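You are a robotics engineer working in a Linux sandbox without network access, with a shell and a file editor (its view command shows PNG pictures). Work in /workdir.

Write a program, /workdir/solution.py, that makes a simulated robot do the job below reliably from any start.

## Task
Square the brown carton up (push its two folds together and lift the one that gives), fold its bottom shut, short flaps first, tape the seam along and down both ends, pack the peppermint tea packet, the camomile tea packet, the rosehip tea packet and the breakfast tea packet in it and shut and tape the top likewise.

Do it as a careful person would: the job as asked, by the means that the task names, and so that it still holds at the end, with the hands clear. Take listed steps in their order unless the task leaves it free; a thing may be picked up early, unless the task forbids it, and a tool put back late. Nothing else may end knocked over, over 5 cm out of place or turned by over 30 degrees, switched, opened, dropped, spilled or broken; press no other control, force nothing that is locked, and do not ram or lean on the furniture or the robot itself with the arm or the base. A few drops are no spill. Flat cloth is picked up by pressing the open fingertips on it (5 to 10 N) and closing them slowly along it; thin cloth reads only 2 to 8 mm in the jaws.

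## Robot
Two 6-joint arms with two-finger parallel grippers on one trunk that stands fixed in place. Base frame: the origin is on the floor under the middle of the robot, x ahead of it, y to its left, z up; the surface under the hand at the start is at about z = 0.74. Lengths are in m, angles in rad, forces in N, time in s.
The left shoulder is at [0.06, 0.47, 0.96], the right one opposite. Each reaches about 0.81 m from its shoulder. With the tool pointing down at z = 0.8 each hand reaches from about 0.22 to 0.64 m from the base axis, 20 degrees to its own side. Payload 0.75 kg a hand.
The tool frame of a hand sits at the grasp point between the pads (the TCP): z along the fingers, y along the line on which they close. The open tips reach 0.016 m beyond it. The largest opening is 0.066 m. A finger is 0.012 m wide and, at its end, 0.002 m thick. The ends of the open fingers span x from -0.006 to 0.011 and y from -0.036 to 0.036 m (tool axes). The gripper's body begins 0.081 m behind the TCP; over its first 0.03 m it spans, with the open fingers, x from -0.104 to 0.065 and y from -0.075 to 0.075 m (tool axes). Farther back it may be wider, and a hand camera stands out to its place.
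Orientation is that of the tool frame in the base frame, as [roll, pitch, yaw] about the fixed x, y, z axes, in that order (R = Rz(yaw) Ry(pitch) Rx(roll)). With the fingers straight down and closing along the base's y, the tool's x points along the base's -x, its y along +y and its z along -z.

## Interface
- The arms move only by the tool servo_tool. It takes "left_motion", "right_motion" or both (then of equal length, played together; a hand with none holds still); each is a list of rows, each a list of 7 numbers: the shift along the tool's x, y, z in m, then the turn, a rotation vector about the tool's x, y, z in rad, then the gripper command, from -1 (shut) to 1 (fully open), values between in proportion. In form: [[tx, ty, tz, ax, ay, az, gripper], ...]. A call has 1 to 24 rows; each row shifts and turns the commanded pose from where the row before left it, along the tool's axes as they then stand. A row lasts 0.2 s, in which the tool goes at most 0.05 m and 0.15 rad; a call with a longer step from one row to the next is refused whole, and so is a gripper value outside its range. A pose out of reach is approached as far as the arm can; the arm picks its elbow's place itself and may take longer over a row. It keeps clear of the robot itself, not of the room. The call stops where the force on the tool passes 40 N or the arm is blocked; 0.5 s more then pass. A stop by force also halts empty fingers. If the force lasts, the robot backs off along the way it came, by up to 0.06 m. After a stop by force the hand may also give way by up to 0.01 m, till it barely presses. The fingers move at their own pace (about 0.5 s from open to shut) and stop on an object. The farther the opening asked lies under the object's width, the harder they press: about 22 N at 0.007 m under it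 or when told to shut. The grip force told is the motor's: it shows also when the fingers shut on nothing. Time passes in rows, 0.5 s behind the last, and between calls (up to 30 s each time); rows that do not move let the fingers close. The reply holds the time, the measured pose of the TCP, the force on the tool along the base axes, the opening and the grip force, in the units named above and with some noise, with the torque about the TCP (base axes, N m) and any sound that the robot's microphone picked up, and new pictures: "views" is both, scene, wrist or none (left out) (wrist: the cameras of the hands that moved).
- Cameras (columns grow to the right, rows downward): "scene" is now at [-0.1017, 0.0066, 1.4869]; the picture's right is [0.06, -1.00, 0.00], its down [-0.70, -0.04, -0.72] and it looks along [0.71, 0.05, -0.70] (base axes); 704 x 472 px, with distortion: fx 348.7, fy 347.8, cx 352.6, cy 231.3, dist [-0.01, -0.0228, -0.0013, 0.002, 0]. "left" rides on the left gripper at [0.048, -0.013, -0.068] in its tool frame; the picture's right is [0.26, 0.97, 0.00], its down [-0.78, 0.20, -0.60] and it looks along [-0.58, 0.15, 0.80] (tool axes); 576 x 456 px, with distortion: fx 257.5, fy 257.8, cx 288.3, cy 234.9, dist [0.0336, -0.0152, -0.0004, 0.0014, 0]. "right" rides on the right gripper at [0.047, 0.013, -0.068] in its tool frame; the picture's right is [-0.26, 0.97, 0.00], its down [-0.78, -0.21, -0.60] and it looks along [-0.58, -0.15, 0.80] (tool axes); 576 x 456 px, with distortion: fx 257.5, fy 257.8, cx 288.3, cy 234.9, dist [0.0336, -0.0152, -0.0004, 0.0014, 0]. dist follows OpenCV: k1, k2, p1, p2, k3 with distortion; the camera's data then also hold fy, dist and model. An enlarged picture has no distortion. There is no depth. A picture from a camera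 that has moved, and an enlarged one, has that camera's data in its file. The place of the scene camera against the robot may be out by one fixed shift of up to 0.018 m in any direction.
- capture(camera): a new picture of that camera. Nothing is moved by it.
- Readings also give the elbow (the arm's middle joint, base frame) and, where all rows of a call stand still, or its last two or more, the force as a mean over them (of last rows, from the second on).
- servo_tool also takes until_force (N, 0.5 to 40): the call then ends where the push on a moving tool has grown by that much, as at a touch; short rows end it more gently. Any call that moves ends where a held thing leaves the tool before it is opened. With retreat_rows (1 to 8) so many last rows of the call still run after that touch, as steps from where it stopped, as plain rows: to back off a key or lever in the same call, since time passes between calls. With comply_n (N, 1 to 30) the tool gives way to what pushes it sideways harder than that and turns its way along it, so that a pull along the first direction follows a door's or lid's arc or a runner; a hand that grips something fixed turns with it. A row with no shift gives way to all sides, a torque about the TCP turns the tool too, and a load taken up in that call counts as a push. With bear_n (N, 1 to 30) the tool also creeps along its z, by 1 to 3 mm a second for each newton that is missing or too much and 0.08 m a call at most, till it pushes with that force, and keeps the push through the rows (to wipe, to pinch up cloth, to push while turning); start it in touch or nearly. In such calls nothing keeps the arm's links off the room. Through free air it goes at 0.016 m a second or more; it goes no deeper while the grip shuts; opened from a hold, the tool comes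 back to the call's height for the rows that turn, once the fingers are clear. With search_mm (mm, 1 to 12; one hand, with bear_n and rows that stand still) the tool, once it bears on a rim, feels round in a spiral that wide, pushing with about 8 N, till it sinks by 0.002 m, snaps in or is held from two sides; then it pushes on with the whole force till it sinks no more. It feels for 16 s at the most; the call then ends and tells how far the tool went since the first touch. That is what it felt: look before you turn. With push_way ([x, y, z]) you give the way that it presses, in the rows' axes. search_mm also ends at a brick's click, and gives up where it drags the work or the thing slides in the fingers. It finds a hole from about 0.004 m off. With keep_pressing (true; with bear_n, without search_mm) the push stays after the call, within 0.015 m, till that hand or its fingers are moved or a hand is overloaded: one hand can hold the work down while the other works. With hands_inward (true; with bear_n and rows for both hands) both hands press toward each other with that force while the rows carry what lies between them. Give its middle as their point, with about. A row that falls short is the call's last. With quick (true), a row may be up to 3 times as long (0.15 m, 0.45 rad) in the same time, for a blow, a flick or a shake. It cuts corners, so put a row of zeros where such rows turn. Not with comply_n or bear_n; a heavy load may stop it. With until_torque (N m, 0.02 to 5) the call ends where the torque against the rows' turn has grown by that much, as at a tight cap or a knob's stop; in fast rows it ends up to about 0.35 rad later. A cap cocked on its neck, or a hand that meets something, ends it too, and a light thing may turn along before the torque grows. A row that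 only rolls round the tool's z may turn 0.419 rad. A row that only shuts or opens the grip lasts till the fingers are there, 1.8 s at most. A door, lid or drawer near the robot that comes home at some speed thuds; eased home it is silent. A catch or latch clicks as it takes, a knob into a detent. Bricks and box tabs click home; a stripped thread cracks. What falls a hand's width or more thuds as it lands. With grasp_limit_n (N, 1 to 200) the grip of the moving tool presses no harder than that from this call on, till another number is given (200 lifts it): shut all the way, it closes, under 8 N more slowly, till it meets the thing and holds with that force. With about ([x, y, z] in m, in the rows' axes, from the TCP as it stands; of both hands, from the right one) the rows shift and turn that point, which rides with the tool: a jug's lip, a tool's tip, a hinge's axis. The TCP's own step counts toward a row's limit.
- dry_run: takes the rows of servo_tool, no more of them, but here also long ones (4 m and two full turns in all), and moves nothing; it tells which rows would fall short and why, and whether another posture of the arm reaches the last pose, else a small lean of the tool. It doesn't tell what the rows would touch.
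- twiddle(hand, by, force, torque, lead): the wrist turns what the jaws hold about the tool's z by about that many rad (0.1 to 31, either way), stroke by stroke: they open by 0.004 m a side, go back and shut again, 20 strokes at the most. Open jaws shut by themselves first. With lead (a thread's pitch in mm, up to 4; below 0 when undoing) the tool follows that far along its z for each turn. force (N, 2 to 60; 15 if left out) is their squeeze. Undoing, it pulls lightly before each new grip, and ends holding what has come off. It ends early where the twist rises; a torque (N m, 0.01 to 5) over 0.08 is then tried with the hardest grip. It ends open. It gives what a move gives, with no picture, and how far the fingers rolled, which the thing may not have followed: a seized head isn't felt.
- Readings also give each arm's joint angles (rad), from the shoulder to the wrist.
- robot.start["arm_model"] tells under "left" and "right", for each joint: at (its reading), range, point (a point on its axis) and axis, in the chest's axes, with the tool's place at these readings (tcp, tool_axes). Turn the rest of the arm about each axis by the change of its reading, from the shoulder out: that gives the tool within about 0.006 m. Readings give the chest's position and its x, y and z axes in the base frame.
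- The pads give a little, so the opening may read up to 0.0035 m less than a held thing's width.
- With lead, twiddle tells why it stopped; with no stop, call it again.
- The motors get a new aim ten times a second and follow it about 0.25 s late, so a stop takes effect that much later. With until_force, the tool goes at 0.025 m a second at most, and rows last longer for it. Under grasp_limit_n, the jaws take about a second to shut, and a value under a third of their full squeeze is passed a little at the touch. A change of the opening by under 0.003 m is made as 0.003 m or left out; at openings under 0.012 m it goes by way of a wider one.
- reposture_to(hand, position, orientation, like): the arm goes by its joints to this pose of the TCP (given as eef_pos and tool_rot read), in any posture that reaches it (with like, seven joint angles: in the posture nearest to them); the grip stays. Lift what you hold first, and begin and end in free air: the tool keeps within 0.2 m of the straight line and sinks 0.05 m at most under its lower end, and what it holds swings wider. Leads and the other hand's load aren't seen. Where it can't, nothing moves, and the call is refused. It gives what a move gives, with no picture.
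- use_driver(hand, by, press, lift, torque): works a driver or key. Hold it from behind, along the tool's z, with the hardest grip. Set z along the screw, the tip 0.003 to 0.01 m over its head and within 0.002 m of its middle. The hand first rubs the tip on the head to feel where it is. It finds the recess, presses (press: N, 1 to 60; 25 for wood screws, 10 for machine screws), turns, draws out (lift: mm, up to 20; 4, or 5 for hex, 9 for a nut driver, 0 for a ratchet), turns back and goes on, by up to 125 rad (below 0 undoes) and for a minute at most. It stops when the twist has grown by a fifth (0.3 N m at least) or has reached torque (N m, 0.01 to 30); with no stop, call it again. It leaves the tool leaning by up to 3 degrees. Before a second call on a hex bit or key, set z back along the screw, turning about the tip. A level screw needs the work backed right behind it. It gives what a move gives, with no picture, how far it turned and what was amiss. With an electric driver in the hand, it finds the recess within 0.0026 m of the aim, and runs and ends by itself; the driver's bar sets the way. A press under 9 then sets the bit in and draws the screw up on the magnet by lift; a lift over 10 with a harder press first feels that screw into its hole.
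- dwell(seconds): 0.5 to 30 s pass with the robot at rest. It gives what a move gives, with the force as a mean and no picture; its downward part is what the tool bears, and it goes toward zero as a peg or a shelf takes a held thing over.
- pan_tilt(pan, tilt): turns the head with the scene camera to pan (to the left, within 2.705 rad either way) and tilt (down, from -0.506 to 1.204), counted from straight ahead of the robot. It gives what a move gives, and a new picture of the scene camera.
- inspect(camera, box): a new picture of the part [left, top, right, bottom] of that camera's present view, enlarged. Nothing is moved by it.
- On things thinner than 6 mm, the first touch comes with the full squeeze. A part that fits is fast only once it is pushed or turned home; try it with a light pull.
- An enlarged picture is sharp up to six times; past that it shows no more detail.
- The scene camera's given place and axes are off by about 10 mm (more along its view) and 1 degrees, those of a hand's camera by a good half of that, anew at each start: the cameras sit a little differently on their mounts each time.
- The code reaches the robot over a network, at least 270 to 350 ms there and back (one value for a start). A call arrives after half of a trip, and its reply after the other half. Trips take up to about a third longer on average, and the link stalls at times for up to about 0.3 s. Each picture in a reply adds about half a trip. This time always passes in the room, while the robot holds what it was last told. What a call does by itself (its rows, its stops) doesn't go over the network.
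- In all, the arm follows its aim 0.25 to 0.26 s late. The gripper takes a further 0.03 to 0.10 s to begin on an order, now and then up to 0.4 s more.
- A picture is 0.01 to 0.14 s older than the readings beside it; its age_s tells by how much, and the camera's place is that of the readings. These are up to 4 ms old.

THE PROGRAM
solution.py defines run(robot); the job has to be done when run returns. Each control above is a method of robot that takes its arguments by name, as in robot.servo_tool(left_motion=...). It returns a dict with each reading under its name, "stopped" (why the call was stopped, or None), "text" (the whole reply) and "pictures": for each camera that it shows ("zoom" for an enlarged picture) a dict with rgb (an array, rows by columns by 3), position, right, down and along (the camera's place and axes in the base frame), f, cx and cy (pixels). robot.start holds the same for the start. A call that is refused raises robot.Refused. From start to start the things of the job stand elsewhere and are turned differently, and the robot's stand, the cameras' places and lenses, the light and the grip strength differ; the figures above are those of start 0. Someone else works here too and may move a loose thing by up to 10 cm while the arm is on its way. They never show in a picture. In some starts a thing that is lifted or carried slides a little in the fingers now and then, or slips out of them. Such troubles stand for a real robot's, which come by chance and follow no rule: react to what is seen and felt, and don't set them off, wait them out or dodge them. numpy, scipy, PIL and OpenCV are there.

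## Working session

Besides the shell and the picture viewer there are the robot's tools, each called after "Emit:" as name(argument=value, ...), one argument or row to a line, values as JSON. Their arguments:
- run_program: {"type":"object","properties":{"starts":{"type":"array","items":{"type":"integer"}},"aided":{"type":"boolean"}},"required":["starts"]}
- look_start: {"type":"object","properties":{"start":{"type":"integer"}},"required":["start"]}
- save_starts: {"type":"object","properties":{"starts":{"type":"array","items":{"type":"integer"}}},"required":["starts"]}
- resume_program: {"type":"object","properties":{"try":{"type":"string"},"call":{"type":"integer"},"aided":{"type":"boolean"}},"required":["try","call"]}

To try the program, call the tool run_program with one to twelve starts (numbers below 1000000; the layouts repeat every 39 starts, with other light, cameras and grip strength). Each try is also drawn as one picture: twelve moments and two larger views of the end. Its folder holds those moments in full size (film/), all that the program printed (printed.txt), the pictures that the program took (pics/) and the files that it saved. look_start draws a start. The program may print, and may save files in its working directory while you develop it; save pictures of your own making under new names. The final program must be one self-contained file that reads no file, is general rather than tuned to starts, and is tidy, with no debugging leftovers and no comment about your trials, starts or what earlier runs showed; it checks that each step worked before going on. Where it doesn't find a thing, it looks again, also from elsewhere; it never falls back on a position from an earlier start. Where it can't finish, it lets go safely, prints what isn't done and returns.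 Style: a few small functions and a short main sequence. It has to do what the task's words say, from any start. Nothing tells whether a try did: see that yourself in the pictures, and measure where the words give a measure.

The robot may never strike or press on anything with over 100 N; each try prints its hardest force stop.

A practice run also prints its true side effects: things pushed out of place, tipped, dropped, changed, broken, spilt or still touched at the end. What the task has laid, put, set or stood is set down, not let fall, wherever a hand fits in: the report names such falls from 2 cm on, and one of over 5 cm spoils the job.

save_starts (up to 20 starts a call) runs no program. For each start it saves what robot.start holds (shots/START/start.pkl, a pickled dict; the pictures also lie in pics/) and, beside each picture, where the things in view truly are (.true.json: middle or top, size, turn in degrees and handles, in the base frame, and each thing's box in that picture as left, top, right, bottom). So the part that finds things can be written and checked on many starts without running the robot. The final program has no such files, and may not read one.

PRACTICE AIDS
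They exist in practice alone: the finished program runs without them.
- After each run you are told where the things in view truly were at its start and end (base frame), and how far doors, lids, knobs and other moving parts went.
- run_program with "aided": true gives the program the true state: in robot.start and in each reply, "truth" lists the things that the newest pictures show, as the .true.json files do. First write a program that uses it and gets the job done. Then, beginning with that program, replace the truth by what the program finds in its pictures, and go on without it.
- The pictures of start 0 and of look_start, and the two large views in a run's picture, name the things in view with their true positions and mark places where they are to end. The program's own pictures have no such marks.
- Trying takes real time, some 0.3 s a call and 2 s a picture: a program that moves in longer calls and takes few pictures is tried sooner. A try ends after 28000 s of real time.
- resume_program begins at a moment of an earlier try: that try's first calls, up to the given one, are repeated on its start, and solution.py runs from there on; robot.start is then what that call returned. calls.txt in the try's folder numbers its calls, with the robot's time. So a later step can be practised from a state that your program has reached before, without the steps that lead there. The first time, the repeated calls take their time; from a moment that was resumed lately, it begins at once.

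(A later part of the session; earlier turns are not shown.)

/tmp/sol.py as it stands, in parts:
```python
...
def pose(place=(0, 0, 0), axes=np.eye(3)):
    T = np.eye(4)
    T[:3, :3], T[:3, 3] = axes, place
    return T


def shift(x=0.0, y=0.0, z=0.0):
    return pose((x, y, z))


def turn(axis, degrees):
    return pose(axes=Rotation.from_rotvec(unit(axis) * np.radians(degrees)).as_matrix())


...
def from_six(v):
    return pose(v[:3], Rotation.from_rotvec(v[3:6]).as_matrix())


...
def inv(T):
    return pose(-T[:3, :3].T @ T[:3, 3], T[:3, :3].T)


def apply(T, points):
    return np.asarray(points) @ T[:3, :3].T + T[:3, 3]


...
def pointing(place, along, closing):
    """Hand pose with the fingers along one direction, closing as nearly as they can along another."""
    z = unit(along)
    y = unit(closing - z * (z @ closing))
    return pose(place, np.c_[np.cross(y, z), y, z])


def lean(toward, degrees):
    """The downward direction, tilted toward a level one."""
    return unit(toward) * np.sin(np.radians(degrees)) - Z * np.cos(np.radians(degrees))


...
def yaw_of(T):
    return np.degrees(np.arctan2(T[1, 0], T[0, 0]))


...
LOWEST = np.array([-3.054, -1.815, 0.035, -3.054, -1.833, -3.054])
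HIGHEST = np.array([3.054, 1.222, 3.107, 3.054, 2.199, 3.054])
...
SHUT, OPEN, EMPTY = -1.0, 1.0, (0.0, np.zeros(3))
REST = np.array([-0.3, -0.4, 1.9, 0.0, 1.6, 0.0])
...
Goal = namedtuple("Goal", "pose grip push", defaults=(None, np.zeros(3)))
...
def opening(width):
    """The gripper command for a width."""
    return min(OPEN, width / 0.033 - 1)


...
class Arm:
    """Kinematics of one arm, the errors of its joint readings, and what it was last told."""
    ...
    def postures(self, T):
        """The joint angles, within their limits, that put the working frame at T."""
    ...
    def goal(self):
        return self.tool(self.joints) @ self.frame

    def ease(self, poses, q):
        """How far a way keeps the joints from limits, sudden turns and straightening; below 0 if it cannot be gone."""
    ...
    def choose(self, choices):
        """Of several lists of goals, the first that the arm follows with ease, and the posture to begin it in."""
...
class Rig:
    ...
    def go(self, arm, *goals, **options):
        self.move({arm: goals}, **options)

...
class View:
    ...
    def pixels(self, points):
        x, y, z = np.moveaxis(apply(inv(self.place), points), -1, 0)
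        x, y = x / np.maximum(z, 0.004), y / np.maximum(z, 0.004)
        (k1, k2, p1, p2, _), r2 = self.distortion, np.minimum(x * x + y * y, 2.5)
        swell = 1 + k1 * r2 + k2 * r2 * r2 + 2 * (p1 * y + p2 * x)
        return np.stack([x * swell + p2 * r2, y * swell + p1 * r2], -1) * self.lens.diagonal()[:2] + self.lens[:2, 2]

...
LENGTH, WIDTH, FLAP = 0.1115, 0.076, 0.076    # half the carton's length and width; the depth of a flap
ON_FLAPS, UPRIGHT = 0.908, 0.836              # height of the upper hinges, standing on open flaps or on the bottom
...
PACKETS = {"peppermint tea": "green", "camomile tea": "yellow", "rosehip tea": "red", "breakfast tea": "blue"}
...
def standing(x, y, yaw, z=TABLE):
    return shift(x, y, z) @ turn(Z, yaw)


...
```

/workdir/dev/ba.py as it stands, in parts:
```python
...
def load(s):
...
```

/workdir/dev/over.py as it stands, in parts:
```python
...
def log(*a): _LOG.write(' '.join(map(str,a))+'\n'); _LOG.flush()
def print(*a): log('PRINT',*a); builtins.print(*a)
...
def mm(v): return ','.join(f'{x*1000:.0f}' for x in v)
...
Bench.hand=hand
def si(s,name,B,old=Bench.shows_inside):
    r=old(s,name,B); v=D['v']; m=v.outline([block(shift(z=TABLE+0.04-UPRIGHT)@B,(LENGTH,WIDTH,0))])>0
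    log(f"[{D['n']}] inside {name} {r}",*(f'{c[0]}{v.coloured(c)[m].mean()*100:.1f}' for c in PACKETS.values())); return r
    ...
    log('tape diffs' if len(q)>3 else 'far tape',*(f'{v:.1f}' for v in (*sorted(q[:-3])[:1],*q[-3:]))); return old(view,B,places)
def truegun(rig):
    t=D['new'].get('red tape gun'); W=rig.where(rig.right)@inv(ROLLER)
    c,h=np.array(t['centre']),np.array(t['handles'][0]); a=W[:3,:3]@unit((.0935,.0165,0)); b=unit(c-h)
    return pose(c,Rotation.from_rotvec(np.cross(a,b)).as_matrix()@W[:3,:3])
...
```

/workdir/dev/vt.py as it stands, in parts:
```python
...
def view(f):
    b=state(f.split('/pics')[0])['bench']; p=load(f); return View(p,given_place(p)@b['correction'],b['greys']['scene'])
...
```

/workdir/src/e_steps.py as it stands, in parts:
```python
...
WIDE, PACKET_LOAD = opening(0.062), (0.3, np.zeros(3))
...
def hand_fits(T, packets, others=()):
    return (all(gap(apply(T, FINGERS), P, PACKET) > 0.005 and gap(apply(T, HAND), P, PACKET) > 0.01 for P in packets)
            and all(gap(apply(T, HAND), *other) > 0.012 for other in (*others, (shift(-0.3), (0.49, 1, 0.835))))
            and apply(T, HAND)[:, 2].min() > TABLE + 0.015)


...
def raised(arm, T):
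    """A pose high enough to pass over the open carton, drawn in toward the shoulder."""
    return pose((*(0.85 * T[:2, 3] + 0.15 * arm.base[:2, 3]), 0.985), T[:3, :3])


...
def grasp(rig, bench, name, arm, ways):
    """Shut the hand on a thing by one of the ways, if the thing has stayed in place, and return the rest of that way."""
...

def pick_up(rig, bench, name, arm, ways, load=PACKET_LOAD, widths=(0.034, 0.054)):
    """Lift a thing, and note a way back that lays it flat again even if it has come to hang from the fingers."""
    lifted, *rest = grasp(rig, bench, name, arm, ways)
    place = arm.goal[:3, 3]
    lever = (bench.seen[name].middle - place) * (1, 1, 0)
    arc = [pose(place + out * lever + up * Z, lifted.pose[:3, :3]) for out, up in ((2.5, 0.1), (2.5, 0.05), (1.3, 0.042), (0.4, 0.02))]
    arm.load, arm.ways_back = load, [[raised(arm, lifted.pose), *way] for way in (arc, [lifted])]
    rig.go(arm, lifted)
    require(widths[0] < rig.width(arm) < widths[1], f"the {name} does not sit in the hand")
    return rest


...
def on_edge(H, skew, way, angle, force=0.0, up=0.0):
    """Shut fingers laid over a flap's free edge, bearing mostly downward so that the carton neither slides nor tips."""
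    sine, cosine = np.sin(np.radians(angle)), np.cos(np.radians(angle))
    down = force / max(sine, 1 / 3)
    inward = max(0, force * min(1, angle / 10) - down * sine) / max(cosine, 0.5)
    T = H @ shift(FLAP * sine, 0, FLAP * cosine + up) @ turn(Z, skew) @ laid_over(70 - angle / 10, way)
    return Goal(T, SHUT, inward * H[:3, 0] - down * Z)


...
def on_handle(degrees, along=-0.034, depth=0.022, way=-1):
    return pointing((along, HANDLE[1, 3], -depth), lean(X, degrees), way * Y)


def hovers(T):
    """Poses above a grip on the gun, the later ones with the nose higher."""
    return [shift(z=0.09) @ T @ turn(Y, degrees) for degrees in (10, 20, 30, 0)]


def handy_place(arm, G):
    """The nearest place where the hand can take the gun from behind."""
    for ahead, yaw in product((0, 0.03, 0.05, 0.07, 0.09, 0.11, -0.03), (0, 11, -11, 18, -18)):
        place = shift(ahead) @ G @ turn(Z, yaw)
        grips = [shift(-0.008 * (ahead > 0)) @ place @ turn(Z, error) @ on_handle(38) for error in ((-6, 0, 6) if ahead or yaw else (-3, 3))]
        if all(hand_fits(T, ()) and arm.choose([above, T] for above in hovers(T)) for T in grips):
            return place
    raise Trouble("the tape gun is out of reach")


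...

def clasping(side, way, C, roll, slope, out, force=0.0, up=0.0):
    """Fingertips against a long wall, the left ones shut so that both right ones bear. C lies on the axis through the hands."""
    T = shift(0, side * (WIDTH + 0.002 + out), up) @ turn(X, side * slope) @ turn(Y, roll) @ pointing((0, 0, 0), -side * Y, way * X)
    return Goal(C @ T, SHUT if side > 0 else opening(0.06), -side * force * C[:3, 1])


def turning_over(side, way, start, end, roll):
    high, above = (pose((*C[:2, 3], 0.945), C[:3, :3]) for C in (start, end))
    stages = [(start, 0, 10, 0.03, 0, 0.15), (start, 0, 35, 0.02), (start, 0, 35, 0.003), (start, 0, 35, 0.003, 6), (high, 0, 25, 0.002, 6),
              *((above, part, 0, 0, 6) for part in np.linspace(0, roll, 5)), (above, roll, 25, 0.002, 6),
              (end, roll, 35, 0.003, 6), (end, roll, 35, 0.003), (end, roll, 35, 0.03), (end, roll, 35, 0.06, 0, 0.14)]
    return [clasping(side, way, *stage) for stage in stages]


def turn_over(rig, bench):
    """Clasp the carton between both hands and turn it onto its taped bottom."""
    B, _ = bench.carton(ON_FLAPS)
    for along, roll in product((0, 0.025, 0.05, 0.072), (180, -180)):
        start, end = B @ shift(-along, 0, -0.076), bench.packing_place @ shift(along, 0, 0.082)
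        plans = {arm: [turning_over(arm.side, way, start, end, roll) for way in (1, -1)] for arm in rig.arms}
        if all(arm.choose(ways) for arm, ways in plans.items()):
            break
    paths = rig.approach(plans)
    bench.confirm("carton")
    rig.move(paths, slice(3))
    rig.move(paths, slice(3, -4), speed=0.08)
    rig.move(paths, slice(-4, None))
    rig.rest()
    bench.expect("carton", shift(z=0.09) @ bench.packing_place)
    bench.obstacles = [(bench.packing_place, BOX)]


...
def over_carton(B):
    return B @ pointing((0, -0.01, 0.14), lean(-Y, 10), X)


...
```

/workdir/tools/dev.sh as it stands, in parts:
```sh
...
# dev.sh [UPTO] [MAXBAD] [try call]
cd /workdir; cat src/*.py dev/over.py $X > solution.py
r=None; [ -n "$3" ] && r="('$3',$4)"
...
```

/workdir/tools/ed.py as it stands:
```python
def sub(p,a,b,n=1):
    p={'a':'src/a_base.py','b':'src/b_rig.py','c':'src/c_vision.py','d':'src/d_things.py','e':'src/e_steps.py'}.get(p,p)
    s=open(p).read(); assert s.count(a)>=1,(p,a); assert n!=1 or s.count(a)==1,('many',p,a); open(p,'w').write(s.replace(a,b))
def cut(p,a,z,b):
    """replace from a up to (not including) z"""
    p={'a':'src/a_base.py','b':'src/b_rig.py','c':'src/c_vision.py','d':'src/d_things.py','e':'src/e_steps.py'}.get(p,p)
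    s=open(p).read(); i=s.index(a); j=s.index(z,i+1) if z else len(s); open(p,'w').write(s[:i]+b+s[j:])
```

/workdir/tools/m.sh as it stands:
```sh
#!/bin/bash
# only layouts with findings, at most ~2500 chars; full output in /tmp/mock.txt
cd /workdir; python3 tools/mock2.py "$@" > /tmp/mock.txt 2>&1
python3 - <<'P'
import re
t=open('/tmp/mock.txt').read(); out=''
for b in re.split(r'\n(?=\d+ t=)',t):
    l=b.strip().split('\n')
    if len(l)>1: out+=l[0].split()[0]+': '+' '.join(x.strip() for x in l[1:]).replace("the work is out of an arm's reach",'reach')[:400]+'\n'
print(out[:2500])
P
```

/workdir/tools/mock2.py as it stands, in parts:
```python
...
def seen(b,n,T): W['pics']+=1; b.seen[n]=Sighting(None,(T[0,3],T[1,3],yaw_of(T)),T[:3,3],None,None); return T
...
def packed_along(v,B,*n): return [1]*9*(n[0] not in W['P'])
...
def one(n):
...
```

```bash
cd /workdir && cat > /tmp/e.py <<'EOF'
exec(open('tools/ed.py').read())
cut('e','def pick_up(','    rig.go(arm, lifted)\n','''def laying_back(arm, lifted, middle):
    """Ways back to where a packet is being gripped. The first lays it flat even if it has come to hang from the fingers."""
    place = arm.goal[:3, 3]
    lever = (middle - place) * (1, 1, 0)
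    arc = [pose(place + out * lever + up * Z, lifted[:3, :3]) for out, up in ((2.5, 0.1), (2.5, 0.05), (1.3, 0.042), (0.4, 0.02))]
    return [[raised(arm, lifted), *way] for way in (arc, [lifted])]


def pick_up(rig, bench, name, arm, ways, load=PACKET_LOAD, widths=(0.034, 0.054)):
    lifted, *rest = grasp(rig, bench, name, arm, ways)
    arm.load = load
    arm.ways_back = laying_back(arm, lifted.pose, bench.seen[name].middle) if name in PACKETS else [[lifted, lifted]]
''')
cut('dev/over.py','def si(s,name','def truegun','''def packed_along(view,B,*names,old=packed_along):
    r=old(view,B,*names); log(f"[{D['n']}] inside {[n[:3] for n in names]} {len(r)}",mm([min(r),max(r)]) if r else '',*(f"{n[:3]}:{mm(apply(inv(B),t['centre']))},t{t.get('tilt')}" for n,t in D['new'].items() if 'packet' in n and abs(apply(inv(B),t['centre'])[1])<.08 and len(names)==1 and len(r)>5)); return r
def shows_tape(view,B,places,contrast,old=shows_tape):
    px=view.pixels(apply(B,np.array(places)[:,None]+np.outer((-0.01,0.01,-0.046,0.046),Y))); c=cv2.remap(cv2.blur(view.rgb,(7,7)),px.astype(np.float32),None,1)+.02
    q=np.linalg.norm(np.log(c[:,:2].mean(1)/c[:,2:].mean(1)),axis=1); r=old(view,B,places,contrast)
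    log(f"[{D['n']}] TAPE",'seam' if len(q)>3 else 'far' if places[0][0]>0 else 'near',r,*(f'{v*100:.0f}' for v in q)); return r
''')
EOF
python3 /tmp/e.py; cat tools/nw.py; (tools/m.sh; cp /tmp/mock.txt /tmp/mock0.txt; echo ---; JIT=1 tools/m.sh) 2>&1 | sed 's/noarc [a-z]* *//g' | cut -c1-200
```

```text
import sys,glob,re
for d in sorted(glob.glob(f'/workdir/runs/{sys.argv[1]}_*')):
    L=open(d+'/log.txt').read().split('\n'); st=''; hg=''
    for i,l in enumerate(L):
        if l.startswith('==='): st=l.split()[1]
        if 'held gun' in l: hg=re.sub(r"[\(\)',]| +"," ",l.split('held gun')[1].split('(')[0]); hg=' '.join(hg.split())
        if l.startswith('ROLL') and l.count('(')==10:
            rows=re.findall(r'\([^)]*\)R*',l)
            res=next((m for m in L[i:] if m.startswith(('tape diffs','PRINT'))),'')
            print(d.split('start')[1],st,hg[:22].ljust(22),*rows[1:6],'=>',res[-11:])

---
3: turn_ov:r_board=4@1331
7: FAIL pack ('peppermint tea',) reach [1372, 86, 322, 26] FAIL pack ('camomile tea',) reach [1372, 86, 322, 26] FAIL pack ('rosehip tea',) reach [1372, 86, 322, 26] FAIL pack ('breakfast tea',) reach
8: FAIL pack ('peppermint tea',) reach [1372, 86, 322, 26] FAIL pack ('camomile tea',) reach [1372, 86, 322, 26] FAIL pack ('rosehip tea',) reach [1372, 86, 322, 26] FAIL pack ('breakfast tea',) reach
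9: FAIL pack ('peppermint tea',) reach [1372, 86, 322, 26] FAIL pack ('camomile tea',) reach [1372, 86, 322, 26] FAIL pack ('rosehip tea',) reach [1372, 86, 322, 26] FAIL pack ('breakfast tea',) reach
10: turn_ov:r_board=6@1331
13: turn_ov:r_board=1@1331
15: bend_sh:r_leaf=11@1111 begin_s:r_leaf=-4@1194
18: turn_ov:r_board=5@1331
19: FAIL pack ('peppermint tea',) reach [1372, 86, 322, 26] FAIL pack ('camomile tea',) reach [1372, 86, 322, 26] FAIL pack ('rosehip tea',) reach [1372, 86, 322, 26] FAIL pack ('breakfast tea',) reac
20: FAIL pack ('peppermint tea',) reach [1372, 86, 322, 26] FAIL pack ('camomile tea',) reach [1372, 86, 322, 26] FAIL pack ('rosehip tea',) reach [1372, 86, 322, 26] FAIL pack ('breakfast tea',) reac
21: lay_rea:l_packet=2@927 seal:r_board=6@1194
23: turn_ov:r_board=6@1331
27: FAIL pack ('peppermint tea',) reach [1372, 86, 322, 26] FAIL pack ('camomile tea',) reach [1372, 86, 322, 26] FAIL pack ('rosehip tea',) reach [1372, 86, 322, 26] FAIL pack ('breakfast tea',) reac
29: FAIL pack ('peppermint tea',) reach [1372, 86, 322, 26] FAIL pack ('camomile tea',) reach [1372, 86, 322, 26] FAIL pack ('rosehip tea',) reach [1372, 86, 322, 26] FAIL pack ('breakfast tea',) reac
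31: turn_ov:r_board=5@1331
32: turn_ov:r_board=6@1331
33: turn_ov:r_board=2@1331
34: FAIL pack ('peppermint tea',) reach [1372, 86, 322, 26] FAIL pack ('camomile tea',) reach [1372, 86, 322, 26] FAIL pack ('rosehip tea',) reach [1372, 86, 322, 26] FAIL pack ('breakfast tea',) reac
35: turn_ov:r_board=1@1331
38: turn_ov:r_board=1@1331 seal:l_board=6@1132 seal:r_board=4@1194
```

```bash
cd /workdir && cat src/*.py | sed -n '1372p;1331p;1194p'; grep -n JIT -A4 tools/mock2.py | cut -c1-260; grep -c FAIL /tmp/mock.txt; grep FAIL /tmp/mock.txt | grep -v pack | head
```

```text
    rig.go(rig.right, *(rolling(B, *row) for row in rows), speed=0.03, tolerance=0.025)
    rig.move(paths, slice(3))
    rig.approach({arm: [[Goal(over_carton(B), WIDE)]]})
52:    W['rng']=g=np.random.default_rng(JIT*100+W['n'])
53:    if JIT: b.assume(g.uniform(-1,1,42)*np.r_[np.zeros(6),np.tile(np.r_[.035,.006,.006,np.repeat([.085,0,0,.007,.008],3)],2)])
54-    rig.reset(*rig.arms); b.table=W['table']
55-def seen(b,n,T): W['pics']+=1; b.seen[n]=Sighting(None,(T[0,3],T[1,3],yaw_of(T)),T[:3,3],None,None); return T
56-Bench.gun=lambda b:seen(b,'tape gun',W['G']); Bench.packet=lambda b,n:seen(b,n,W['P'][n]); Bench.held_gun=lambda b,e:e
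57-def pic(*a,**k): W['pics']+=1; return True
--
68:JIT=int(os.environ.get('JIT',0))
69:def jit(T,d=.007,a=3): return T@standing(*W['rng'].uniform(-1,1,3)*(d,d,a),0) if JIT else T
70-def lc(b,*a):
71-    seen(b,'carton',W['flat']); W['nl']=W.get('nl',0)+(W['step']=='square_up'); return W['flat'],83 if W['nl']>1 else 2
72-Bench.lying_carton=lc
73-_ex=Bench.expect
32
```

```bash
cd /workdir && sed -n '1,50p;73,120p' tools/mock2.py | cut -c1-330
```

```text
import os,sys,builtins,traceback,pickle,time,glob
os.environ['OMP_NUM_THREADS']=os.environ['OPENBLAS_NUM_THREADS']='1'
os.chdir('/workdir'); SRC=''.join(open(f).read() for f in sorted(glob.glob('src/*.py'))); open('/tmp/sol.py','w').write(SRC)
exec(compile(SRC,'/tmp/sol.py','exec')); SH=dict(globals()); exec(open('dev/shapes.py').read().replace('d=0.008','d=0.014'),SH)
LAY=pickle.load(open('dev/layouts.pkl','rb')); GUNS={11:(.43,-.42,0),24:(.47,-.55,5),31:(.5,-.45,0)}
CHECK=os.environ.get('CHECK','1')=='1'; UPTO=os.environ.get('UPTO'); W={}
class Fake:
    class Refused(Exception): pass
    def __init__(s,n): s.t=0; s.start=pickle.load(open(f'shots/{n}/start.pkl','rb'))
    def __getattr__(s,n):
        def f(**k): s.t+=0.9+0.2*len(k.get('left_motion',k.get('right_motion',[]))); return dict(s.start,text='rip',stopped=None)
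        return f
_rd=Rig.readings; Rig.readings=lambda s,a:(_rd(s,a) if a.joints is None else a.joints-a.offsets)
Rig.width=lambda s,a: 0.046 if a.load[0]==.3 else (0.022 if W['step'] in('seal','take_gun','begin_strip') else 0.002) if a.grip==SHUT else (a.grip+1)*.033
def note(k,v,lim):
    if v<lim: ln=[f.lineno for f in traceback.extract_stack() if f.filename=='/tmp/sol.py' and f.name not in('go','move','reposture','drive','sweep','approach','rest','reset','pick_up','grasp')][-1]; key=(W['step'],k); W['bad'][key]=min(W['bad'].get(key,(9e9,0)),(round(v*1000),ln))
_dr=Rig.drive
def drive(s,states,views='none'):
    sweep=sys._getframe(1).f_code.co_name=='sweep'; n=len(next(iter(states.values()))); ap,bg=SH['arm_pts'],SH['boxgap']
    L=s.right if s.right.load[0]==.3 or (W['held'] and W['held'][2] is s.right) else s.left
    if L.load[0]==.3 and L.grip==SHUT and not W['held'] and W['P']:
        k=min(W['P'],key=lambda k:np.linalg.norm((W['P'][k]-L.goal)[:3,3])); W['held']=(k,inv(L.goal)@W['P'].pop(k),L)
    elif L.grip!=SHUT and W['held']:
        k,T,_=W['held']; W['held']=None
        if W['step']!='pack': W['P'][k]=L.goal@T; W['log'].append(f"{k[:3]}{'R'*(L.side<0)}>({W['P'][k][0,3]:.2f},{W['P'][k][1,3]:.2f})t{np.degrees(np.arccos(min(1,-L.goal[2,2]))):.0f}")
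    if W['step']=='lay_ready' and s.right in states:
        on=[s.right.tool(q) for q,p in states[s.right] if p[2]<-5.9]
        if on: W['flat']=on[-1]@inv(on[0])@W['flat']; W['log'].append('drag%d'%len(states))
    for k in range(0,n,2) if CHECK else ():
        P={a:ap(a,states[a][k][0] if a in states else a.joints,a.grip) for a in s.arms}
        if not any(np.allclose(a.joints,REST) and a not in states for a in s.arms): 
            g=SH['gap'](*P.values()); note('arms',g,.012)
            if g<.025 and os.environ.get('ARMS'):
                (p,r),(q,t)=P.values(); d=np.linalg.norm(p[:,None]-q,axis=2)-r[:,None]-t; i,j=np.unravel_index(d.argmin(),d.shape); TL,TR=[a.tool(states[a][k][0] if a in states else a.joints) for a in s.arms]
                builtins.print([f.lineno for f in traceback.extract_stack() if f.filename=='/tmp/sol.py'][2:4],round(g*1000),'L',(apply(inv(TL),p[i])*1000).round(),'R',(apply(inv(TR),q[j])*1000).round(),'box',(apply(inv(W['box']),p[i])*1000).round() if W['box'] is not None else '')
        if W['step']=='stand_up' and s.right.load[0] and s.right.grip==SHUT:
            W.setdefault('inh',inv(s.right.tool(s.right.joints))@lying(W['flat'],83)); Q=apply(s.right.tool(states[s.right][k][0])@W['inh'],SH['boxpts']((-.113,-.078,-.16),(.113,.078,.08))); P[s.right]=np.vstack([P[s.right][0],Q]),np.r_[P[s.right][1],np.zeros(len(Q))]
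        for a in states:
            h=a.name[0]+'_'; A=P[a]; note(h+'table',(A[0][:,2]-A[1])[16:].min()-TABLE+.045*(a.load[0]>3 and not sweep),.001); note(h+'board',bg(A,np.eye(4),(-1,-1,0),(.19,1,.833)),.006)
            if W['leaf'] is not None: note(h+'leaf',bg(A,W['leaf'],(0,-.21,0),(.01,.21,.303)),.015)
            if a.load[0]<1.5 and (sweep or W['step'] not in('seal','take_gun','begin_strip')): note(h+'gun',min(bg(A,W['G'],(-.015,-.045,-.03),(.09,.06,.03)),bg(A,W['G'],(-.155,-.03,-.03),(0,0,.02)),bg(A,W['G'],(0,-.063,-.03),(.154,0,.03))),.01)
            if W['P']: note(h+'packet',min(bg((A[0][80*(not sweep):],A[1][80*(not sweep):]),p,-PACKET,PACKET) for p in W['P'].values()),.003)
            if sweep and W['box'] is not None and W['step']!='stand_up': note(h+'box',bg(A,W['box'],(-.113,-.078,-.1),(.113,.078,.006 if W['shut'] else .08)),.01)
            if W['step']=='pack': note('tube',min(bg(A,*b) for b in SH['panels'](W['box'],(0,)*4).values()),.003)
    for a in states:
        Q=np.array([a.joints]+[q for q,_ in states[a]])
        if not sweep: note(a.name[0]+'_j5',np.abs(Q[:,4]).min(),.15)
        elif Q[0,4]*Q[-1,4]<0: W['cross']+=1
    return _dr(s,states,views)
Rig.drive=drive
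_ex=Bench.expect
def ex(b,n,T):
    if n=='carton': W['at']=jit(T,.01,5); W['shut']=W['taped']=False
Bench.expect=ex
def ca(b,h):
    W['box']=seen(b,'carton',pose((*W['at'][:2,3],h),W['at'][:3,:3])); W['shut']=sys._getframe(1).f_code.co_name in('begin_strip','turn_over') or W.get('taped'); return W['box'],(90,)*4 if W['shut'] else (0,)*4
Bench.carton=ca
_ap=Rig.approach
def approach(s,plans):
    plans={a:list(c) for a,c in plans.items()}
    for a,cs in plans.items():
        if os.environ.get('WHY') and (not a.choose(cs) or os.environ['WHY']==W['step']):
            for c in cs[:4]: builtins.print(W['step'],a.name,' | '.join(','.join(f'{v:.1f}' for v in q[0][[0,3,4,5]]) if (q:=a.postures(getattr(g,'pose',g))) else 'X' for g in c))
    return _ap(s,plans)
Rig.approach=approach
_sg=slide_gun
def slide_gun(rig,b,s,e):
    old=W['step']; W['step']='take_gun'; _sg(rig,b,s,e); W['step']=old; W['G']=e; W['log'].append('gun%+.2f,%+.0f'%((e-s)[0,3],yaw_of(inv(s)@e)))
_rp=Rig.reposture
def rp(s,a,q):
    if q[4]*a.joints[4]<0: W['log'].append('x'+a.name[0]+W['step'][:4])
    return _rp(s,a,q)
Rig.reposture=rp
class Done(Exception): pass
def persist(rig,arms,step,*a):
    if step.__name__==UPTO: raise Done
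    old=W['step']; W['step']=step.__name__
    try: return (calibrate if step.__name__=='calibrate' else step)(*a)
    except Trouble as e:
        W['log'].append(f"\n   FAIL {step.__name__} {a[2:]} {e} {[f.lineno for f in traceback.extract_tb(e.__traceback__)][1:]}")
        for x in rig.arms: x.joints=REST.copy(); x.aim=x.nominal(REST); x.frame=TIPS; x.load=EMPTY; x.push=np.zeros(3); x.grip=OPEN
        if step.__name__ in('stand_up','turn_over'): W['at']=a[1].station if step.__name__=='stand_up' else a[1].packing_place
        W['nl']=2*(step.__name__!='lay_ready')
    finally: W['step']=old
print=lambda *a:None
def one(n):
    L=LAY[n]; T=L['T']; tp=lambda k,z:standing(*T[k]['centre'][:2],T[k]['yaw'],z); t0=time.time()
    W.clear(); W.update(n=n,bad={},log=[],held=None,box=None,shut=False,pics=0,cross=0,step='',table=L['table'],P={k:tp(k+' packet',.759) for k in PACKETS},
      flat=tp('brown carton',TABLE) if 'brown carton' in T else L['carton'],G=tp('red tape gun',GUN_LEVEL) if 'red tape gun' in T else L.get('gun',standing(*GUNS.get(n,(0,0,0)),GUN_LEVEL)),
      leaf=tp('leaflet',TABLE)@turn(Z,90)@shift(-.0965)@turn(Y,29) if 'leaflet' in T else None)
    f=Fake(n)
    try: run(f)
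    except Done: pass
    except Exception: W['log'].append(''.join(l for l in traceback.format_exc().splitlines(True) if '^^' not in l)[-700:])
    return f"{n} t={f.t:.0f} pics={W['pics']} x={W['cross']} cpu={time.time()-t0:.0f} "+' '.join(W['log'])+'\n   '*bool(W['bad'])+' '.join(f'{s[:7]}:{k}={v}@{l}' for (s,k),(v,l) in W['bad'].items())
if __name__=='__main__':
    from multiprocessing import Pool
    with Pool(2) as p:
```

```bash
cd /workdir && cat > /tmp/e.py <<'EOF'
exec(open('tools/ed.py').read())
sub('e','pointing((0, -0.01, 0.14), lean(-Y, 10), X)','pointing((0, 0.015, 0.135), lean(-Y, 12), X)')
sub('e','''        plans = {arm: [turning_over(arm.side, way, start, end, roll) for way in (1, -1)] for arm in rig.arms}
''','''        plans = {arm: turning_over(arm.side, start, end, roll) for arm in rig.arms}
''')
sub('e','def turning_over(side, way, start, end, roll):','def turning_over(side, start, end, roll):')
sub('e','''    return [clasping(side, way, *stage) for stage in stages]
''','''    ways = ([clasping(side, way, *stage) for stage in stages] for way in (1, -1))
    return [way for way in ways if hand_fits(way[1].pose, ())]
''')
EOF
python3 /tmp/e.py; sed -i "s/replace(\"the work is out of an arm's reach\",'reach')\[:400\]/replace(\"the work is out of an arm's reach\",'reach')[:150]/" tools/m.sh; JIT=1 tools/m.sh; echo; JIT=2 tools/m.sh
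```

```text
5: FAIL turn_over () reach [1330, 86, 322, 26] noarcbre noarctap
7: seal:r_board=6@1194
8: seal:r_board=6@1194
10: FAIL turn_over () reach [1330, 86, 322, 26] noarcros noarcbre noarctap
13: FAIL turn_over () reach [1330, 86, 322, 26] noarctap
15: bend_sh:r_leaf=11@1111 begin_s:r_leaf=-4@1194
19: FAIL turn_over () reach [1330, 86, 322, 26] noarctap
21: FAIL turn_over () reach [1330, 86, 322, 26] noarctap lay_rea:l_packet=2@927
22: FAIL turn_over () reach [1330, 86, 322, 26] noarctap gun-0.09,-11
23: FAIL turn_over () reach [1330, 86, 322, 26] noarctap
25: FAIL turn_over () reach [1330, 86, 322, 26] noarcbre noarctap
32: FAIL turn_over () reach [1330, 86, 322, 26] noarctap
33: FAIL turn_over () reach [1330, 86, 322, 26] noarctap
35: FAIL turn_over () reach [1330, 86, 322, 26] noarctap seal:l_board=6@1132
38: FAIL turn_over () reach [1330, 86, 322, 26] noarctap


1: FAIL turn_over () reach [1330, 86, 322, 26] noarctap gun-0.03,+0
10: FAIL turn_over () reach [1330, 86, 322, 26] noarcros noarcbre noarctap seal:r_board=6@1194
11: seal:r_board=6@1194
12: FAIL turn_over () reach [1330, 86, 322, 26] noarctap
15: begin_s:r_leaf=13@1194
20: begin_s:r_leaf=14@1194
21: FAIL turn_over () reach [1330, 86, 322, 26] noarctap seal:l_board=5@1132
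22: seal:l_board=5@1132 seal:r_board=4@1194
24: FAIL turn_over () reach [1330, 86, 322, 26] noarctap seal:l_board=4@1132
25: FAIL turn_over () reach [1330, 86, 322, 26] noarcbre noarctap seal:l_board=6@1132
26: lay_rea:l_packet=2@927
29: FAIL turn_over () reach [1330, 86, 322, 26] noarctap seal:l_board=5@1132 seal:r_board=4@1194
30: FAIL turn_over () reach [1330, 86, 322, 26] noarcbre noarctap
32: seal:r_board=6@1194
34: FAIL begin_strip (0.908, Goal(pose=array([[-9.95203252e-01,  4.72789696e-02, -8.56457057e-02, 3.06457405e-01], [ 9.78288703e-02,  4.80964199e-01, -8.7
35: FAIL turn_over () reach [1330, 86, 322, 26] noarcbre xrseal xrseal noarctap
37: FAIL turn_over () reach [1330, 86, 322, 26] noarctap
```

```bash
cd /workdir && cat > dev/scan_turn.py <<'EOF'
import os,glob,sys
os.environ['OMP_NUM_THREADS']='1'
exec(''.join(open(f).read() for f in sorted(glob.glob('/workdir/src/*.py'))))
def arms(g):
    out=Arm('left',1),Arm('right',-1)
    for a in out:
        a.offsets=g.uniform(-1,1,6)*(.035,.006,.006,.085,.085,.085); a.base=a.shoulder@from_six(g.uniform(-1,1,6)*np.repeat([.007,.008],3)); a.joints=REST.copy()
    return out
def tw(side,start,end,roll,s):
    high, above = (pose((*C[:2, 3], 0.945), C[:3, :3]) for C in (start, end))
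    stages = [(start, 0, 10, 0.03, 0, 0.15), (start, 0, s, 0.02), (start, 0, s, 0.003), (start, 0, s, 0.003, 6), (high, 0, 25, 0.002, 6),
              *((above, part, 0, 0, 6) for part in np.linspace(0, roll, 5)), (above, roll, 25, 0.002, 6),
              (end, roll, 35, 0.003, 6), (end, roll, 35, 0.003), (end, roll, 35, 0.03), (end, roll, 35, 0.06, 0, 0.14)]
    ways = ([clasping(side, way, *stage) for stage in stages] for way in (1, -1))
    return [way for way in ways if hand_fits(way[1].pose, ())]
if __name__=='__main__':
  from collections import Counter
  for x in (.378,.40,.425):
    for s in (35,43,50):
        g=np.random.default_rng(1); c=Counter()
        for k in range(24):
            A=arms(g); d=g.uniform(-1,1,3)*(.02,.025,9); B=standing(x+d[0],-.12+d[1],-35+d[2],ON_FLAPS); P=standing(x,.7*(x-.385),0); r='X'
            for along, roll in product((0, 0.025, 0.05, 0.072), (180, -180)):
                start, end = B @ shift(-along, 0, -0.076), P @ shift(along, 0, 0.082)
                if all(a.choose(tw(a.side,start,end,roll,s if a.side<0 else 35)) for a in A): r=along,roll; break
            c[r]+=1
        print(x,s,dict(c))
EOF
time python3 dev/scan_turn.py; grep -A8 '^34 ' /tmp/mock.txt | tail -4 | cut -c1-300
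```

```text
0.378 35 {(0.025, 180): 8, (0, 180): 5, 'X': 7, (0.05, -180): 1, (0.025, -180): 1, (0, -180): 2}
0.378 43 {(0.025, 180): 8, (0, 180): 7, 'X': 5, (0.05, -180): 1, (0.025, -180): 3}
0.378 50 {(0.025, 180): 8, (0, 180): 7, (0.05, -180): 4, 'X': 1, (0.072, -180): 1, (0.025, -180): 3}
0.4 35 {(0.05, -180): 3, (0.025, 180): 6, 'X': 7, (0, 180): 4, (0.05, 180): 4}
0.4 43 {(0.05, 180): 5, (0.025, 180): 6, (0.05, -180): 5, (0, 180): 4, 'X': 4}
0.4 50 {(0.05, 180): 5, (0.025, 180): 6, (0.05, -180): 3, (0, 180): 4, (0.072, -180): 3, 'X': 3}
0.425 35 {(0.05, 180): 7, (0.072, -180): 3, (0.025, 180): 5, 'X': 5, (0.05, -180): 1, (0.072, 180): 3}
0.425 43 {(0.05, 180): 7, (0.072, -180): 5, (0.025, 180): 5, 'X': 3, (0.05, -180): 1, (0.072, 180): 3}
0.425 50 {(0.05, 180): 7, 'X': 7, (0.025, 180): 5, (0.072, -180): 2, (0.072, 180): 3}
       [ 4.78257039e-16, -8.75464527e-01, -4.83282383e-01,
         9.13910778e-01],
       [ 0.00000000e+00,  0.00000000e+00,  0.00000000e+00,
         1.00000000e+00]]), grip=None, push=array([  0.        ,   0.        , -11.00167561]))) the work is out of an arm's reach [1265, 1234, 63, 906, 887, 86, 322, 26] , rig, bench, *arguments)
real	0m19.190s
user	0m19.081s
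sys	0m0.076s
```

```bash
cd /workdir && for d in runs/067_* runs/070_*; do a=$(grep -A2 '^=== 10' $d/log.txt | grep 'see carton' | head -1 | awk '{print $4}'); b=$(grep -A3 '^=== 6' $d/log.txt | grep 'see carton' | head -1 | awk '{print $4}');  c=$(grep -A3 '^=== 8' $d/log.txt | grep 'see carton' | head -1 | awk '{print $4}'); echo -n "${d##*start}: $b | $c | $a ;  "; done; echo
cat > /tmp/s.py <<'EOF'
exec(open('/workdir/dev/scan_turn.py').read().split("if __name__")[0])
import pickle
from collections import Counter
O=np.array([a['offsets'] for d in glob.glob('/workdir/runs/0[67][07]_*') for f in sorted(glob.glob(d+'/st*.pkl'),key=os.path.getmtime)[-1:] for a in pickle.load(open(f,'rb'))['arms']])
print(len(O),O.std(0).round(3),np.abs(O).max(0).round(3))
def why(a,goals):
    out=[]
    for q in a.postures(goals[0].pose)[:1]:
        for i,gl in enumerate(goals):
            if a.ease([g.pose for g in goals[:i+1]],q)<=0:
                lo,hi=LOWEST.copy(),HIGHEST.copy(); LOWEST[:]=-9;HIGHEST[:]=9; p=a.postures(gl.pose); LOWEST[:]=lo;HIGHEST[:]=hi
                return f"{i}:"+(','.join(f'{v:.1f}' for v in p[0][2:]) if p else 'far')
        return 'ok'
    return '0'
for x in (.378,.40,.425):
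    g=np.random.default_rng(1); n=0
    for k in range(24):
        A=arms(g); d=g.uniform(-1,1,3)*(.02,.025,9); B=standing(x+d[0],-.12+d[1],-35+d[2],ON_FLAPS); P=standing(x,.7*(x-.385),0); L=[]
        for along, roll in product((0, 0.025, 0.05, 0.072), (180, -180)):
            start, end = B @ shift(-along, 0, -0.076), P @ shift(along, 0, 0.082)
            if all(a.choose(tw(a.side,start,end,roll,43 if a.side<0 else 35)) for a in A): break
            if along>.03: L.append(f"   {along} {roll} "+' | '.join(' '.join(why(a,w) for w in tw(a.side,start,end,roll,43 if a.side<0 else 35)) for a in A))
        else:
            n+=1
            if n<3: print(x,(d*(1000,1000,1)).round()); print('\n'.join(L))
EOF
python3 /tmp/s.py
```

```text
12: 424,-120,-35 | 429,-122,-37 |  ;  13: 378,-121,-34 | 378,-112,-39 | 378,-113,-37 ;  17: 378,-120,-34 | 383,-120,-38 | 393,-116,-29 ;  18: 379,-118,-35 | 386,-116,-40 | 390,-110,-35 ;  19:  |  |  ;  22: 375,-119,-35 | 374,-116,-39 |  ;  23: 376,-116,-35 | 381,-111,-39 | 389,-106,-34 ;  26:  |  |  ;  32: 379,-118,-35 | 384,-119,-38 | 384,-120,-36 ;  36: 374,-118,-34 | 374,-117,-38 | 372,-115,-35 ;  44:  |  |  ;  60: 389,-120,-35 | 393,-120,-35 |  ;  1: 374,-112,-34 | 373,-112,-38 | 379,-110,-33 ;  10: 379,-119,-35 | 382,-116,-38 | 384,-117,-36 ;  12: 431,-122,-36 | 434,-123,-37 |  ;  17: 380,-121,-34 | 380,-117,-38 | 384,-114,-32 ;  2: 378,-120,-34 | 379,-119,-38 | 375,-119,-37 ;  22: 374,-119,-35 | 373,-115,-38 | 376,-118,-37 ;  26: 428,-116,-34 | 428,-116,-37 |  ;  29: 379,-119,-36 | 379,-118,-37 | 351,-97,-34 ;  3: 380,-120,-34 | 385,-117,-38 |  ;  37: 376,-117,-35 | 380,-118,-39 | 378,-118,-37 ;  4: 378,-121,-35 | 383,-118,-40 | 379,-118,-38 ;  8: 376,-118,-35 | 380,-116,-38 | 378,-116,-37 ;  
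50 [0.013 0.005 0.005 0.04  0.028 0.045] [0.039 0.011 0.014 0.1   0.076 0.148]
0.378 [-6.  2. -5.]
   0.05 180 ok 9:1.8,1.9,1.3,-2.5 | 
   0.05 -180 6:1.8,1.9,1.3,3.0 ok | 
   0.072 180 ok 8:1.7,1.9,1.3,3.1 | 
   0.072 -180 6:1.7,1.9,1.3,3.1 ok | 
0.378 [-15.  -7.  -7.]
   0.05 180 ok 9:1.8,1.9,1.3,-2.5 | 
   0.05 -180 6:1.8,1.9,1.3,3.0 ok | 
   0.072 180 ok 9:1.7,1.9,1.3,-2.4 | 
   0.072 -180 6:1.7,1.9,1.3,3.1 ok | 
0.4 [-15.  -7.  -7.]
   0.05 180 0 0 | 
   0.05 -180 0 0 | 
   0.072 180 ok 8:1.7,1.8,1.3,3.1 | 
   0.072 -180 6:1.7,1.8,1.3,3.1 ok | 
0.4 [-14.  24.  -9.]
   0.05 180 ok 8:1.8,1.9,1.3,3.0 | 
   0.05 -180 6:1.8,1.9,1.3,3.0 ok | 
   0.072 180 ok 8:1.7,1.9,1.3,3.1 | 
   0.072 -180 6:1.7,1.9,1.3,3.1 ok | 
0.425 [-15.  -7.  -7.]
   0.05 180 0 0 | 5:1.6,1.9,1.2,-2.4
   0.05 -180 0 0 | 5:1.6,1.9,1.2,-2.4
   0.072 180 0 0 | 5:1.5,1.9,1.2,-2.3
   0.072 -180 0 0 | 5:1.5,1.9,1.2,-2.3
0.425 [ 2. 21. -9.]
   0.05 180 0 0 | 8:1.6,1.9,1.2,0.0
   0.05 -180 0 0 | ok
   0.072 180 0 0 | 5:1.5,1.8,1.2,-2.3
   0.072 -180 0 0 | 5:1.5,1.8,1.2,-2.3
```

```bash
cd /workdir && cat > /tmp/e.py <<'EOF'
exec(open('tools/ed.py').read())
cut('e','def clasping(','def turn_over(','''def clasping(side, way, C, roll, slope, skew, out, force=0.0, up=0.0):
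    """Fingertips against a long wall, the left ones shut so that both right ones bear. C lies on the axis through the hands."""
    T = shift(0, side * (WIDTH + 0.002 + out), up) @ turn(Z, skew * (side > 0)) @ turn(X, side * slope) @ turn(Y, roll)
    return Goal(C @ T @ pointing((0, 0, 0), -side * Y, way * X), SHUT if side > 0 else opening(0.06), -side * force * C[:3, 1])


def turning_over(side, start, end, roll):
    high, above = (pose((*C[:2, 3], 0.945), C[:3, :3]) for C in (start, end))
    for slope, way in product((35, 48), (1, -1)):
        stages = [(start, 0, 10, SK, 0.03, 0, 0.15), *((start, 0, slope, SK, *press) for press in ((0.02, 0), (0.003, 0), (0.003, 6))),
                  (high, 0, 25, SK, 0.002, 6), *((above, part, 0, 0, 0, 6) for part in np.linspace(0, roll, 5)), (above, roll, 25, 0, 0.002, 6),
                  *((end, roll, 35, 0, *press) for press in ((0.003, 6), (0.003, 0), (0.03, 0), (0.06, 0, 0.14)))]
        if hand_fits(clasping(side, way, *stages[1]).pose, ()):
            yield [clasping(side, way, *stage) for stage in stages]


''')
sub('e','plans = {arm: turning_over(arm.side, start, end, roll) for','plans = {arm: list(turning_over(arm.side, start, end, roll)) for')
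EOF
python3 /tmp/e.py
cat > /tmp/s.py <<'EOF'
exec(open('/workdir/dev/scan_turn.py').read().split("if __name__")[0])
from collections import Counter
def why(a,goals):
    for q in a.postures(goals[0].pose)[:1]:
        for i,gl in enumerate(goals):
            if a.ease([g.pose for g in goals[:i+1]],q)<=0:
                lo,hi=LOWEST.copy(),HIGHEST.copy(); LOWEST[:]=-9;HIGHEST[:]=9; p=a.postures(gl.pose); LOWEST[:]=lo;HIGHEST[:]=hi
                return f"{i}:"+(','.join(f'{v:.1f}' for v in p[0][2:]) if p else 'far')
        return 'ok'
    return '0'
for SK in (25,35):
  for x in (.378,.40,.43):
    g=np.random.default_rng(1); n=0; c=Counter()
    for k in range(40):
        A=arms(g); d=g.uniform(-1,1,3)*(.025,.03,10); B=standing(x+d[0],-.12+d[1],-35+d[2],ON_FLAPS); P=standing(x,.7*(x-.385),0); L=[]
        for along, roll in product((0, 0.025,-.025, 0.05), (180, -180)):
            start, end = B @ shift(-along, 0, -0.076), P @ shift(along, 0, 0.082)
            ch=[a.choose(turning_over(a.side,start,end,roll)) for a in A]
            if all(ch): c[along,roll]+=1; break
            if along==0: L.append(f"   {along} {roll} "+' | '.join(' '.join(why(a,w) for w in turning_over(a.side,start,end,roll)) for a in A))
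        else:
            n+=1
            if n<2: print(x,(d*(1000,1000,1)).round()); print('\n'.join(L))
    print(SK,x,'X',n,dict(c))
EOF
python3 /tmp/s.py
```

```text
25 0.378 X 0 {(0, 180): 23, (0, -180): 17}
25 0.4 X 0 {(0, 180): 25, (0, -180): 14, (0.025, -180): 1}
25 0.43 X 0 {(0, 180): 28, (0.025, -180): 7, (0, -180): 3, (0.025, 180): 1, (0.05, -180): 1}
35 0.378 X 0 {(0, 180): 23, (0, -180): 17}
35 0.4 X 0 {(0, 180): 26, (0, -180): 14}
35 0.43 X 0 {(0, 180): 30, (0, -180): 9, (0.025, 180): 1}
```

```bash
cd /workdir && cat > /tmp/e.py <<'EOF'
exec(open('tools/ed.py').read())
sub('e','turn(Z, skew * (side > 0))','turn(Z, skew)')
sub('e','for slope, way in product((35, 48), (1, -1)):','for (slope, skew), way in product([(35, 28)] if side > 0 else [(35, 0), (48, 0)], (1, -1)):')
sub('e','SK,','skew,',0)
sub('e','product((0, 0.025, 0.05, 0.072), (180, -180))','product((0, 0.025, 0.05), (180, -180))')
EOF
python3 /tmp/e.py; sed -i 's/FAIL {step.__name__} {a\[2:\]}/FAIL {step.__name__} {a[2:3]}/' tools/mock2.py; cat src/*.py | sed -n '1234p;1265p'; WHY=1 JIT=2 python3 tools/mock2.py 34 | cut -c1-250; python3 -c "
import pickle;L=pickle.load(open('dev/layouts.pkl','rb'))
print([(n,*[round(v,2) for v in L[n]['T']['red tape gun']['centre'][:2]],L[n]['T']['red tape gun']['yaw']) for n in range(39) if 'red tape gun' in L[n]['T']])"
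```

```text
    pick_up(rig, bench, "tape gun", arm, [[Goal(above, opening(0.043)), Goal(T, SHUT), above] for above in hovers(T)],
    take_gun(rig, bench)
34 t=296 pics=39 x=0 cpu=3 cam>(0.26,0.46)t0 ros>(0.26,0.34)t0 pep>(0.33,0.49)t0 drag2 xlsqua xlsqua xrseal xrseal 
   FAIL begin_strip (0.908,) the work is out of an arm's reach [1265, 1234, 63, 906, 887, 86, 322, 26] , rig, bench, *arguments)
  File "/workdir/tools/mock2.py", line 100, in persist
    try: return (calibrate if step.__name__=='calibrate' else step)(*a)
  File "/tmp/sol.py", line 1426, in seal
    tape(rig, bench, height)
  File "/tmp/sol.py", line 1279, in tape
    pins = [hinge(B, 90, -0.035) @ turn(Z, skew) @ laid_over(76, np.sign(left.goal[2, 1])) for skew in (30, 45)]
  File "/tmp/sol.py", line 1074, in hinge
    return B @ turn(Z, side + 180) @ (shift(-WIDTH, along, 0.004) if side % 180 else shift(-LENGTH, along))
           ~~^~~~~~~~~~~~~~~~~~~~~
ValueError: matmul: Input operand 0 does not have enough dimensions (has 0, gufunc core with signature (n?,k),(k,m?)->(n?,m?) requires 1)

begin_strip right X | X | X
begin_strip right X | X | X
begin_strip right X | X | X
begin_strip right 0.0,1.0,0.0,2.1 | X | 0.0,1.0,0.0,2.1
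[(2, 0.53, -0.57, 20.0), (5, 0.41, -0.4, 9.0), (13, 0.49, -0.6, 7.0), (15, 0.39, -0.55, 1.0), (20, 0.41, -0.43, -16.0), (23, 0.55, -0.52, 22.0), (27, 0.44, -0.53, 12.0), (32, 0.54, -0.56, 25.0), (33, 0.41, -0.55, 9.0), (36, 0.36, -0.66, 13.0)]
```

```bash
cd /workdir && cat > /tmp/s.py <<'EOF'
import os
os.environ['JIT']='2'; __name__='x'
exec(open('/workdir/tools/mock2.py').read())
_hp=handy_place
def handy_place(arm,G):
    r=_hp(arm,G); builtins.print(G[:2,3].round(3),yaw_of(G),r[:2,3].round(3),yaw_of(r),arm.offsets.round(2))
    for e in (-3,0,3):
        T=G@turn(Z,e)@on_handle(38); builtins.print(e,[q.round(2) for q in arm.postures(T)],[round(arm.ease([a,T],q),2) for a in hovers(T) for q in arm.postures(a)])
    raise Done
one(34)
EOF
python3 /tmp/s.py
```

```text
[ 0.551 -0.456] 1.533061507290793 [ 0.551 -0.456] 1.533061507290793 [ 0.03  0.    0.   -0.08 -0.05 -0.07]
-3 [array([ 0.03,  0.52,  2.22, -3.03,  0.27, -0.07])] [np.float64(0.06), np.float64(0.03), np.float64(0.02), np.float64(-0.93), np.float64(-2.71)]
0 [] [-1.0, -1.0]
3 [array([-0.02,  0.53,  2.21,  2.89,  0.27,  0.16]), array([-0.02,  0.53,  2.21, -0.25, -0.27, -2.98])] [np.float64(0.03), np.float64(0.09), np.float64(0.01), np.float64(-0.52), np.float64(-0.52)]
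```

```bash
cd /workdir && cat > /tmp/e.py <<'EOF'
exec(open('tools/ed.py').read())
sub('e','''        place = shift(ahead) @ G @ turn(Z, yaw)
        grips = [shift(-0.008 * (ahead > 0)) @ place @ turn(Z, error) @ on_handle(38) for error in ((-6, 0, 6) if ahead or yaw else (-3, 3))]
''','''        place, errors = shift(ahead) @ G @ turn(Z, yaw), (0, -3, 3, -6, 6) if ahead or yaw else (0, -3, 3)
        grips = [shift(-0.008 * (ahead > 0)) @ place @ turn(Z, error) @ on_handle(38) for error in errors]
''')
EOF
python3 /tmp/e.py; for j in 2 3; do JIT=$j tools/m.sh | sed 's/noarc[a-z]* *//g'; done
```

```text
11: seal:r_board=6@1194
12: FAIL bend_short_flap (0.836,) reach [1107, 1057, 86, 322, 26] FAIL bend_short_flap (0.836,) reach [1107, 1057, 86, 322, 26] FAIL seal (0.836,) reach [
15: begin_s:r_leaf=13@1194
20: begin_s:r_leaf=14@1194
22: seal:l_board=5@1132 seal:r_board=4@1194
26: lay_rea:l_packet=2@927
32: seal:r_board=6@1194

15: bend_sh:r_leaf=8@1111 begin_s:r_leaf=-5@1194
17: seal:r_board=6@1194
26: FAIL bend_short_flap (0.836,) reach [1107, 1057, 86, 322, 26] FAIL bend_short_flap (0.836,) reach [1107, 1057, 86, 322, 26] FAIL seal (0.836,) reach [
32: seal:r_board=6@1194
36: File "/tmp/sol.py", line 1443, in run persist(rig, rig.arms, step, rig, bench, *arguments) File "/workdir/tools/mock2.py", line 100, in persist try: r
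```

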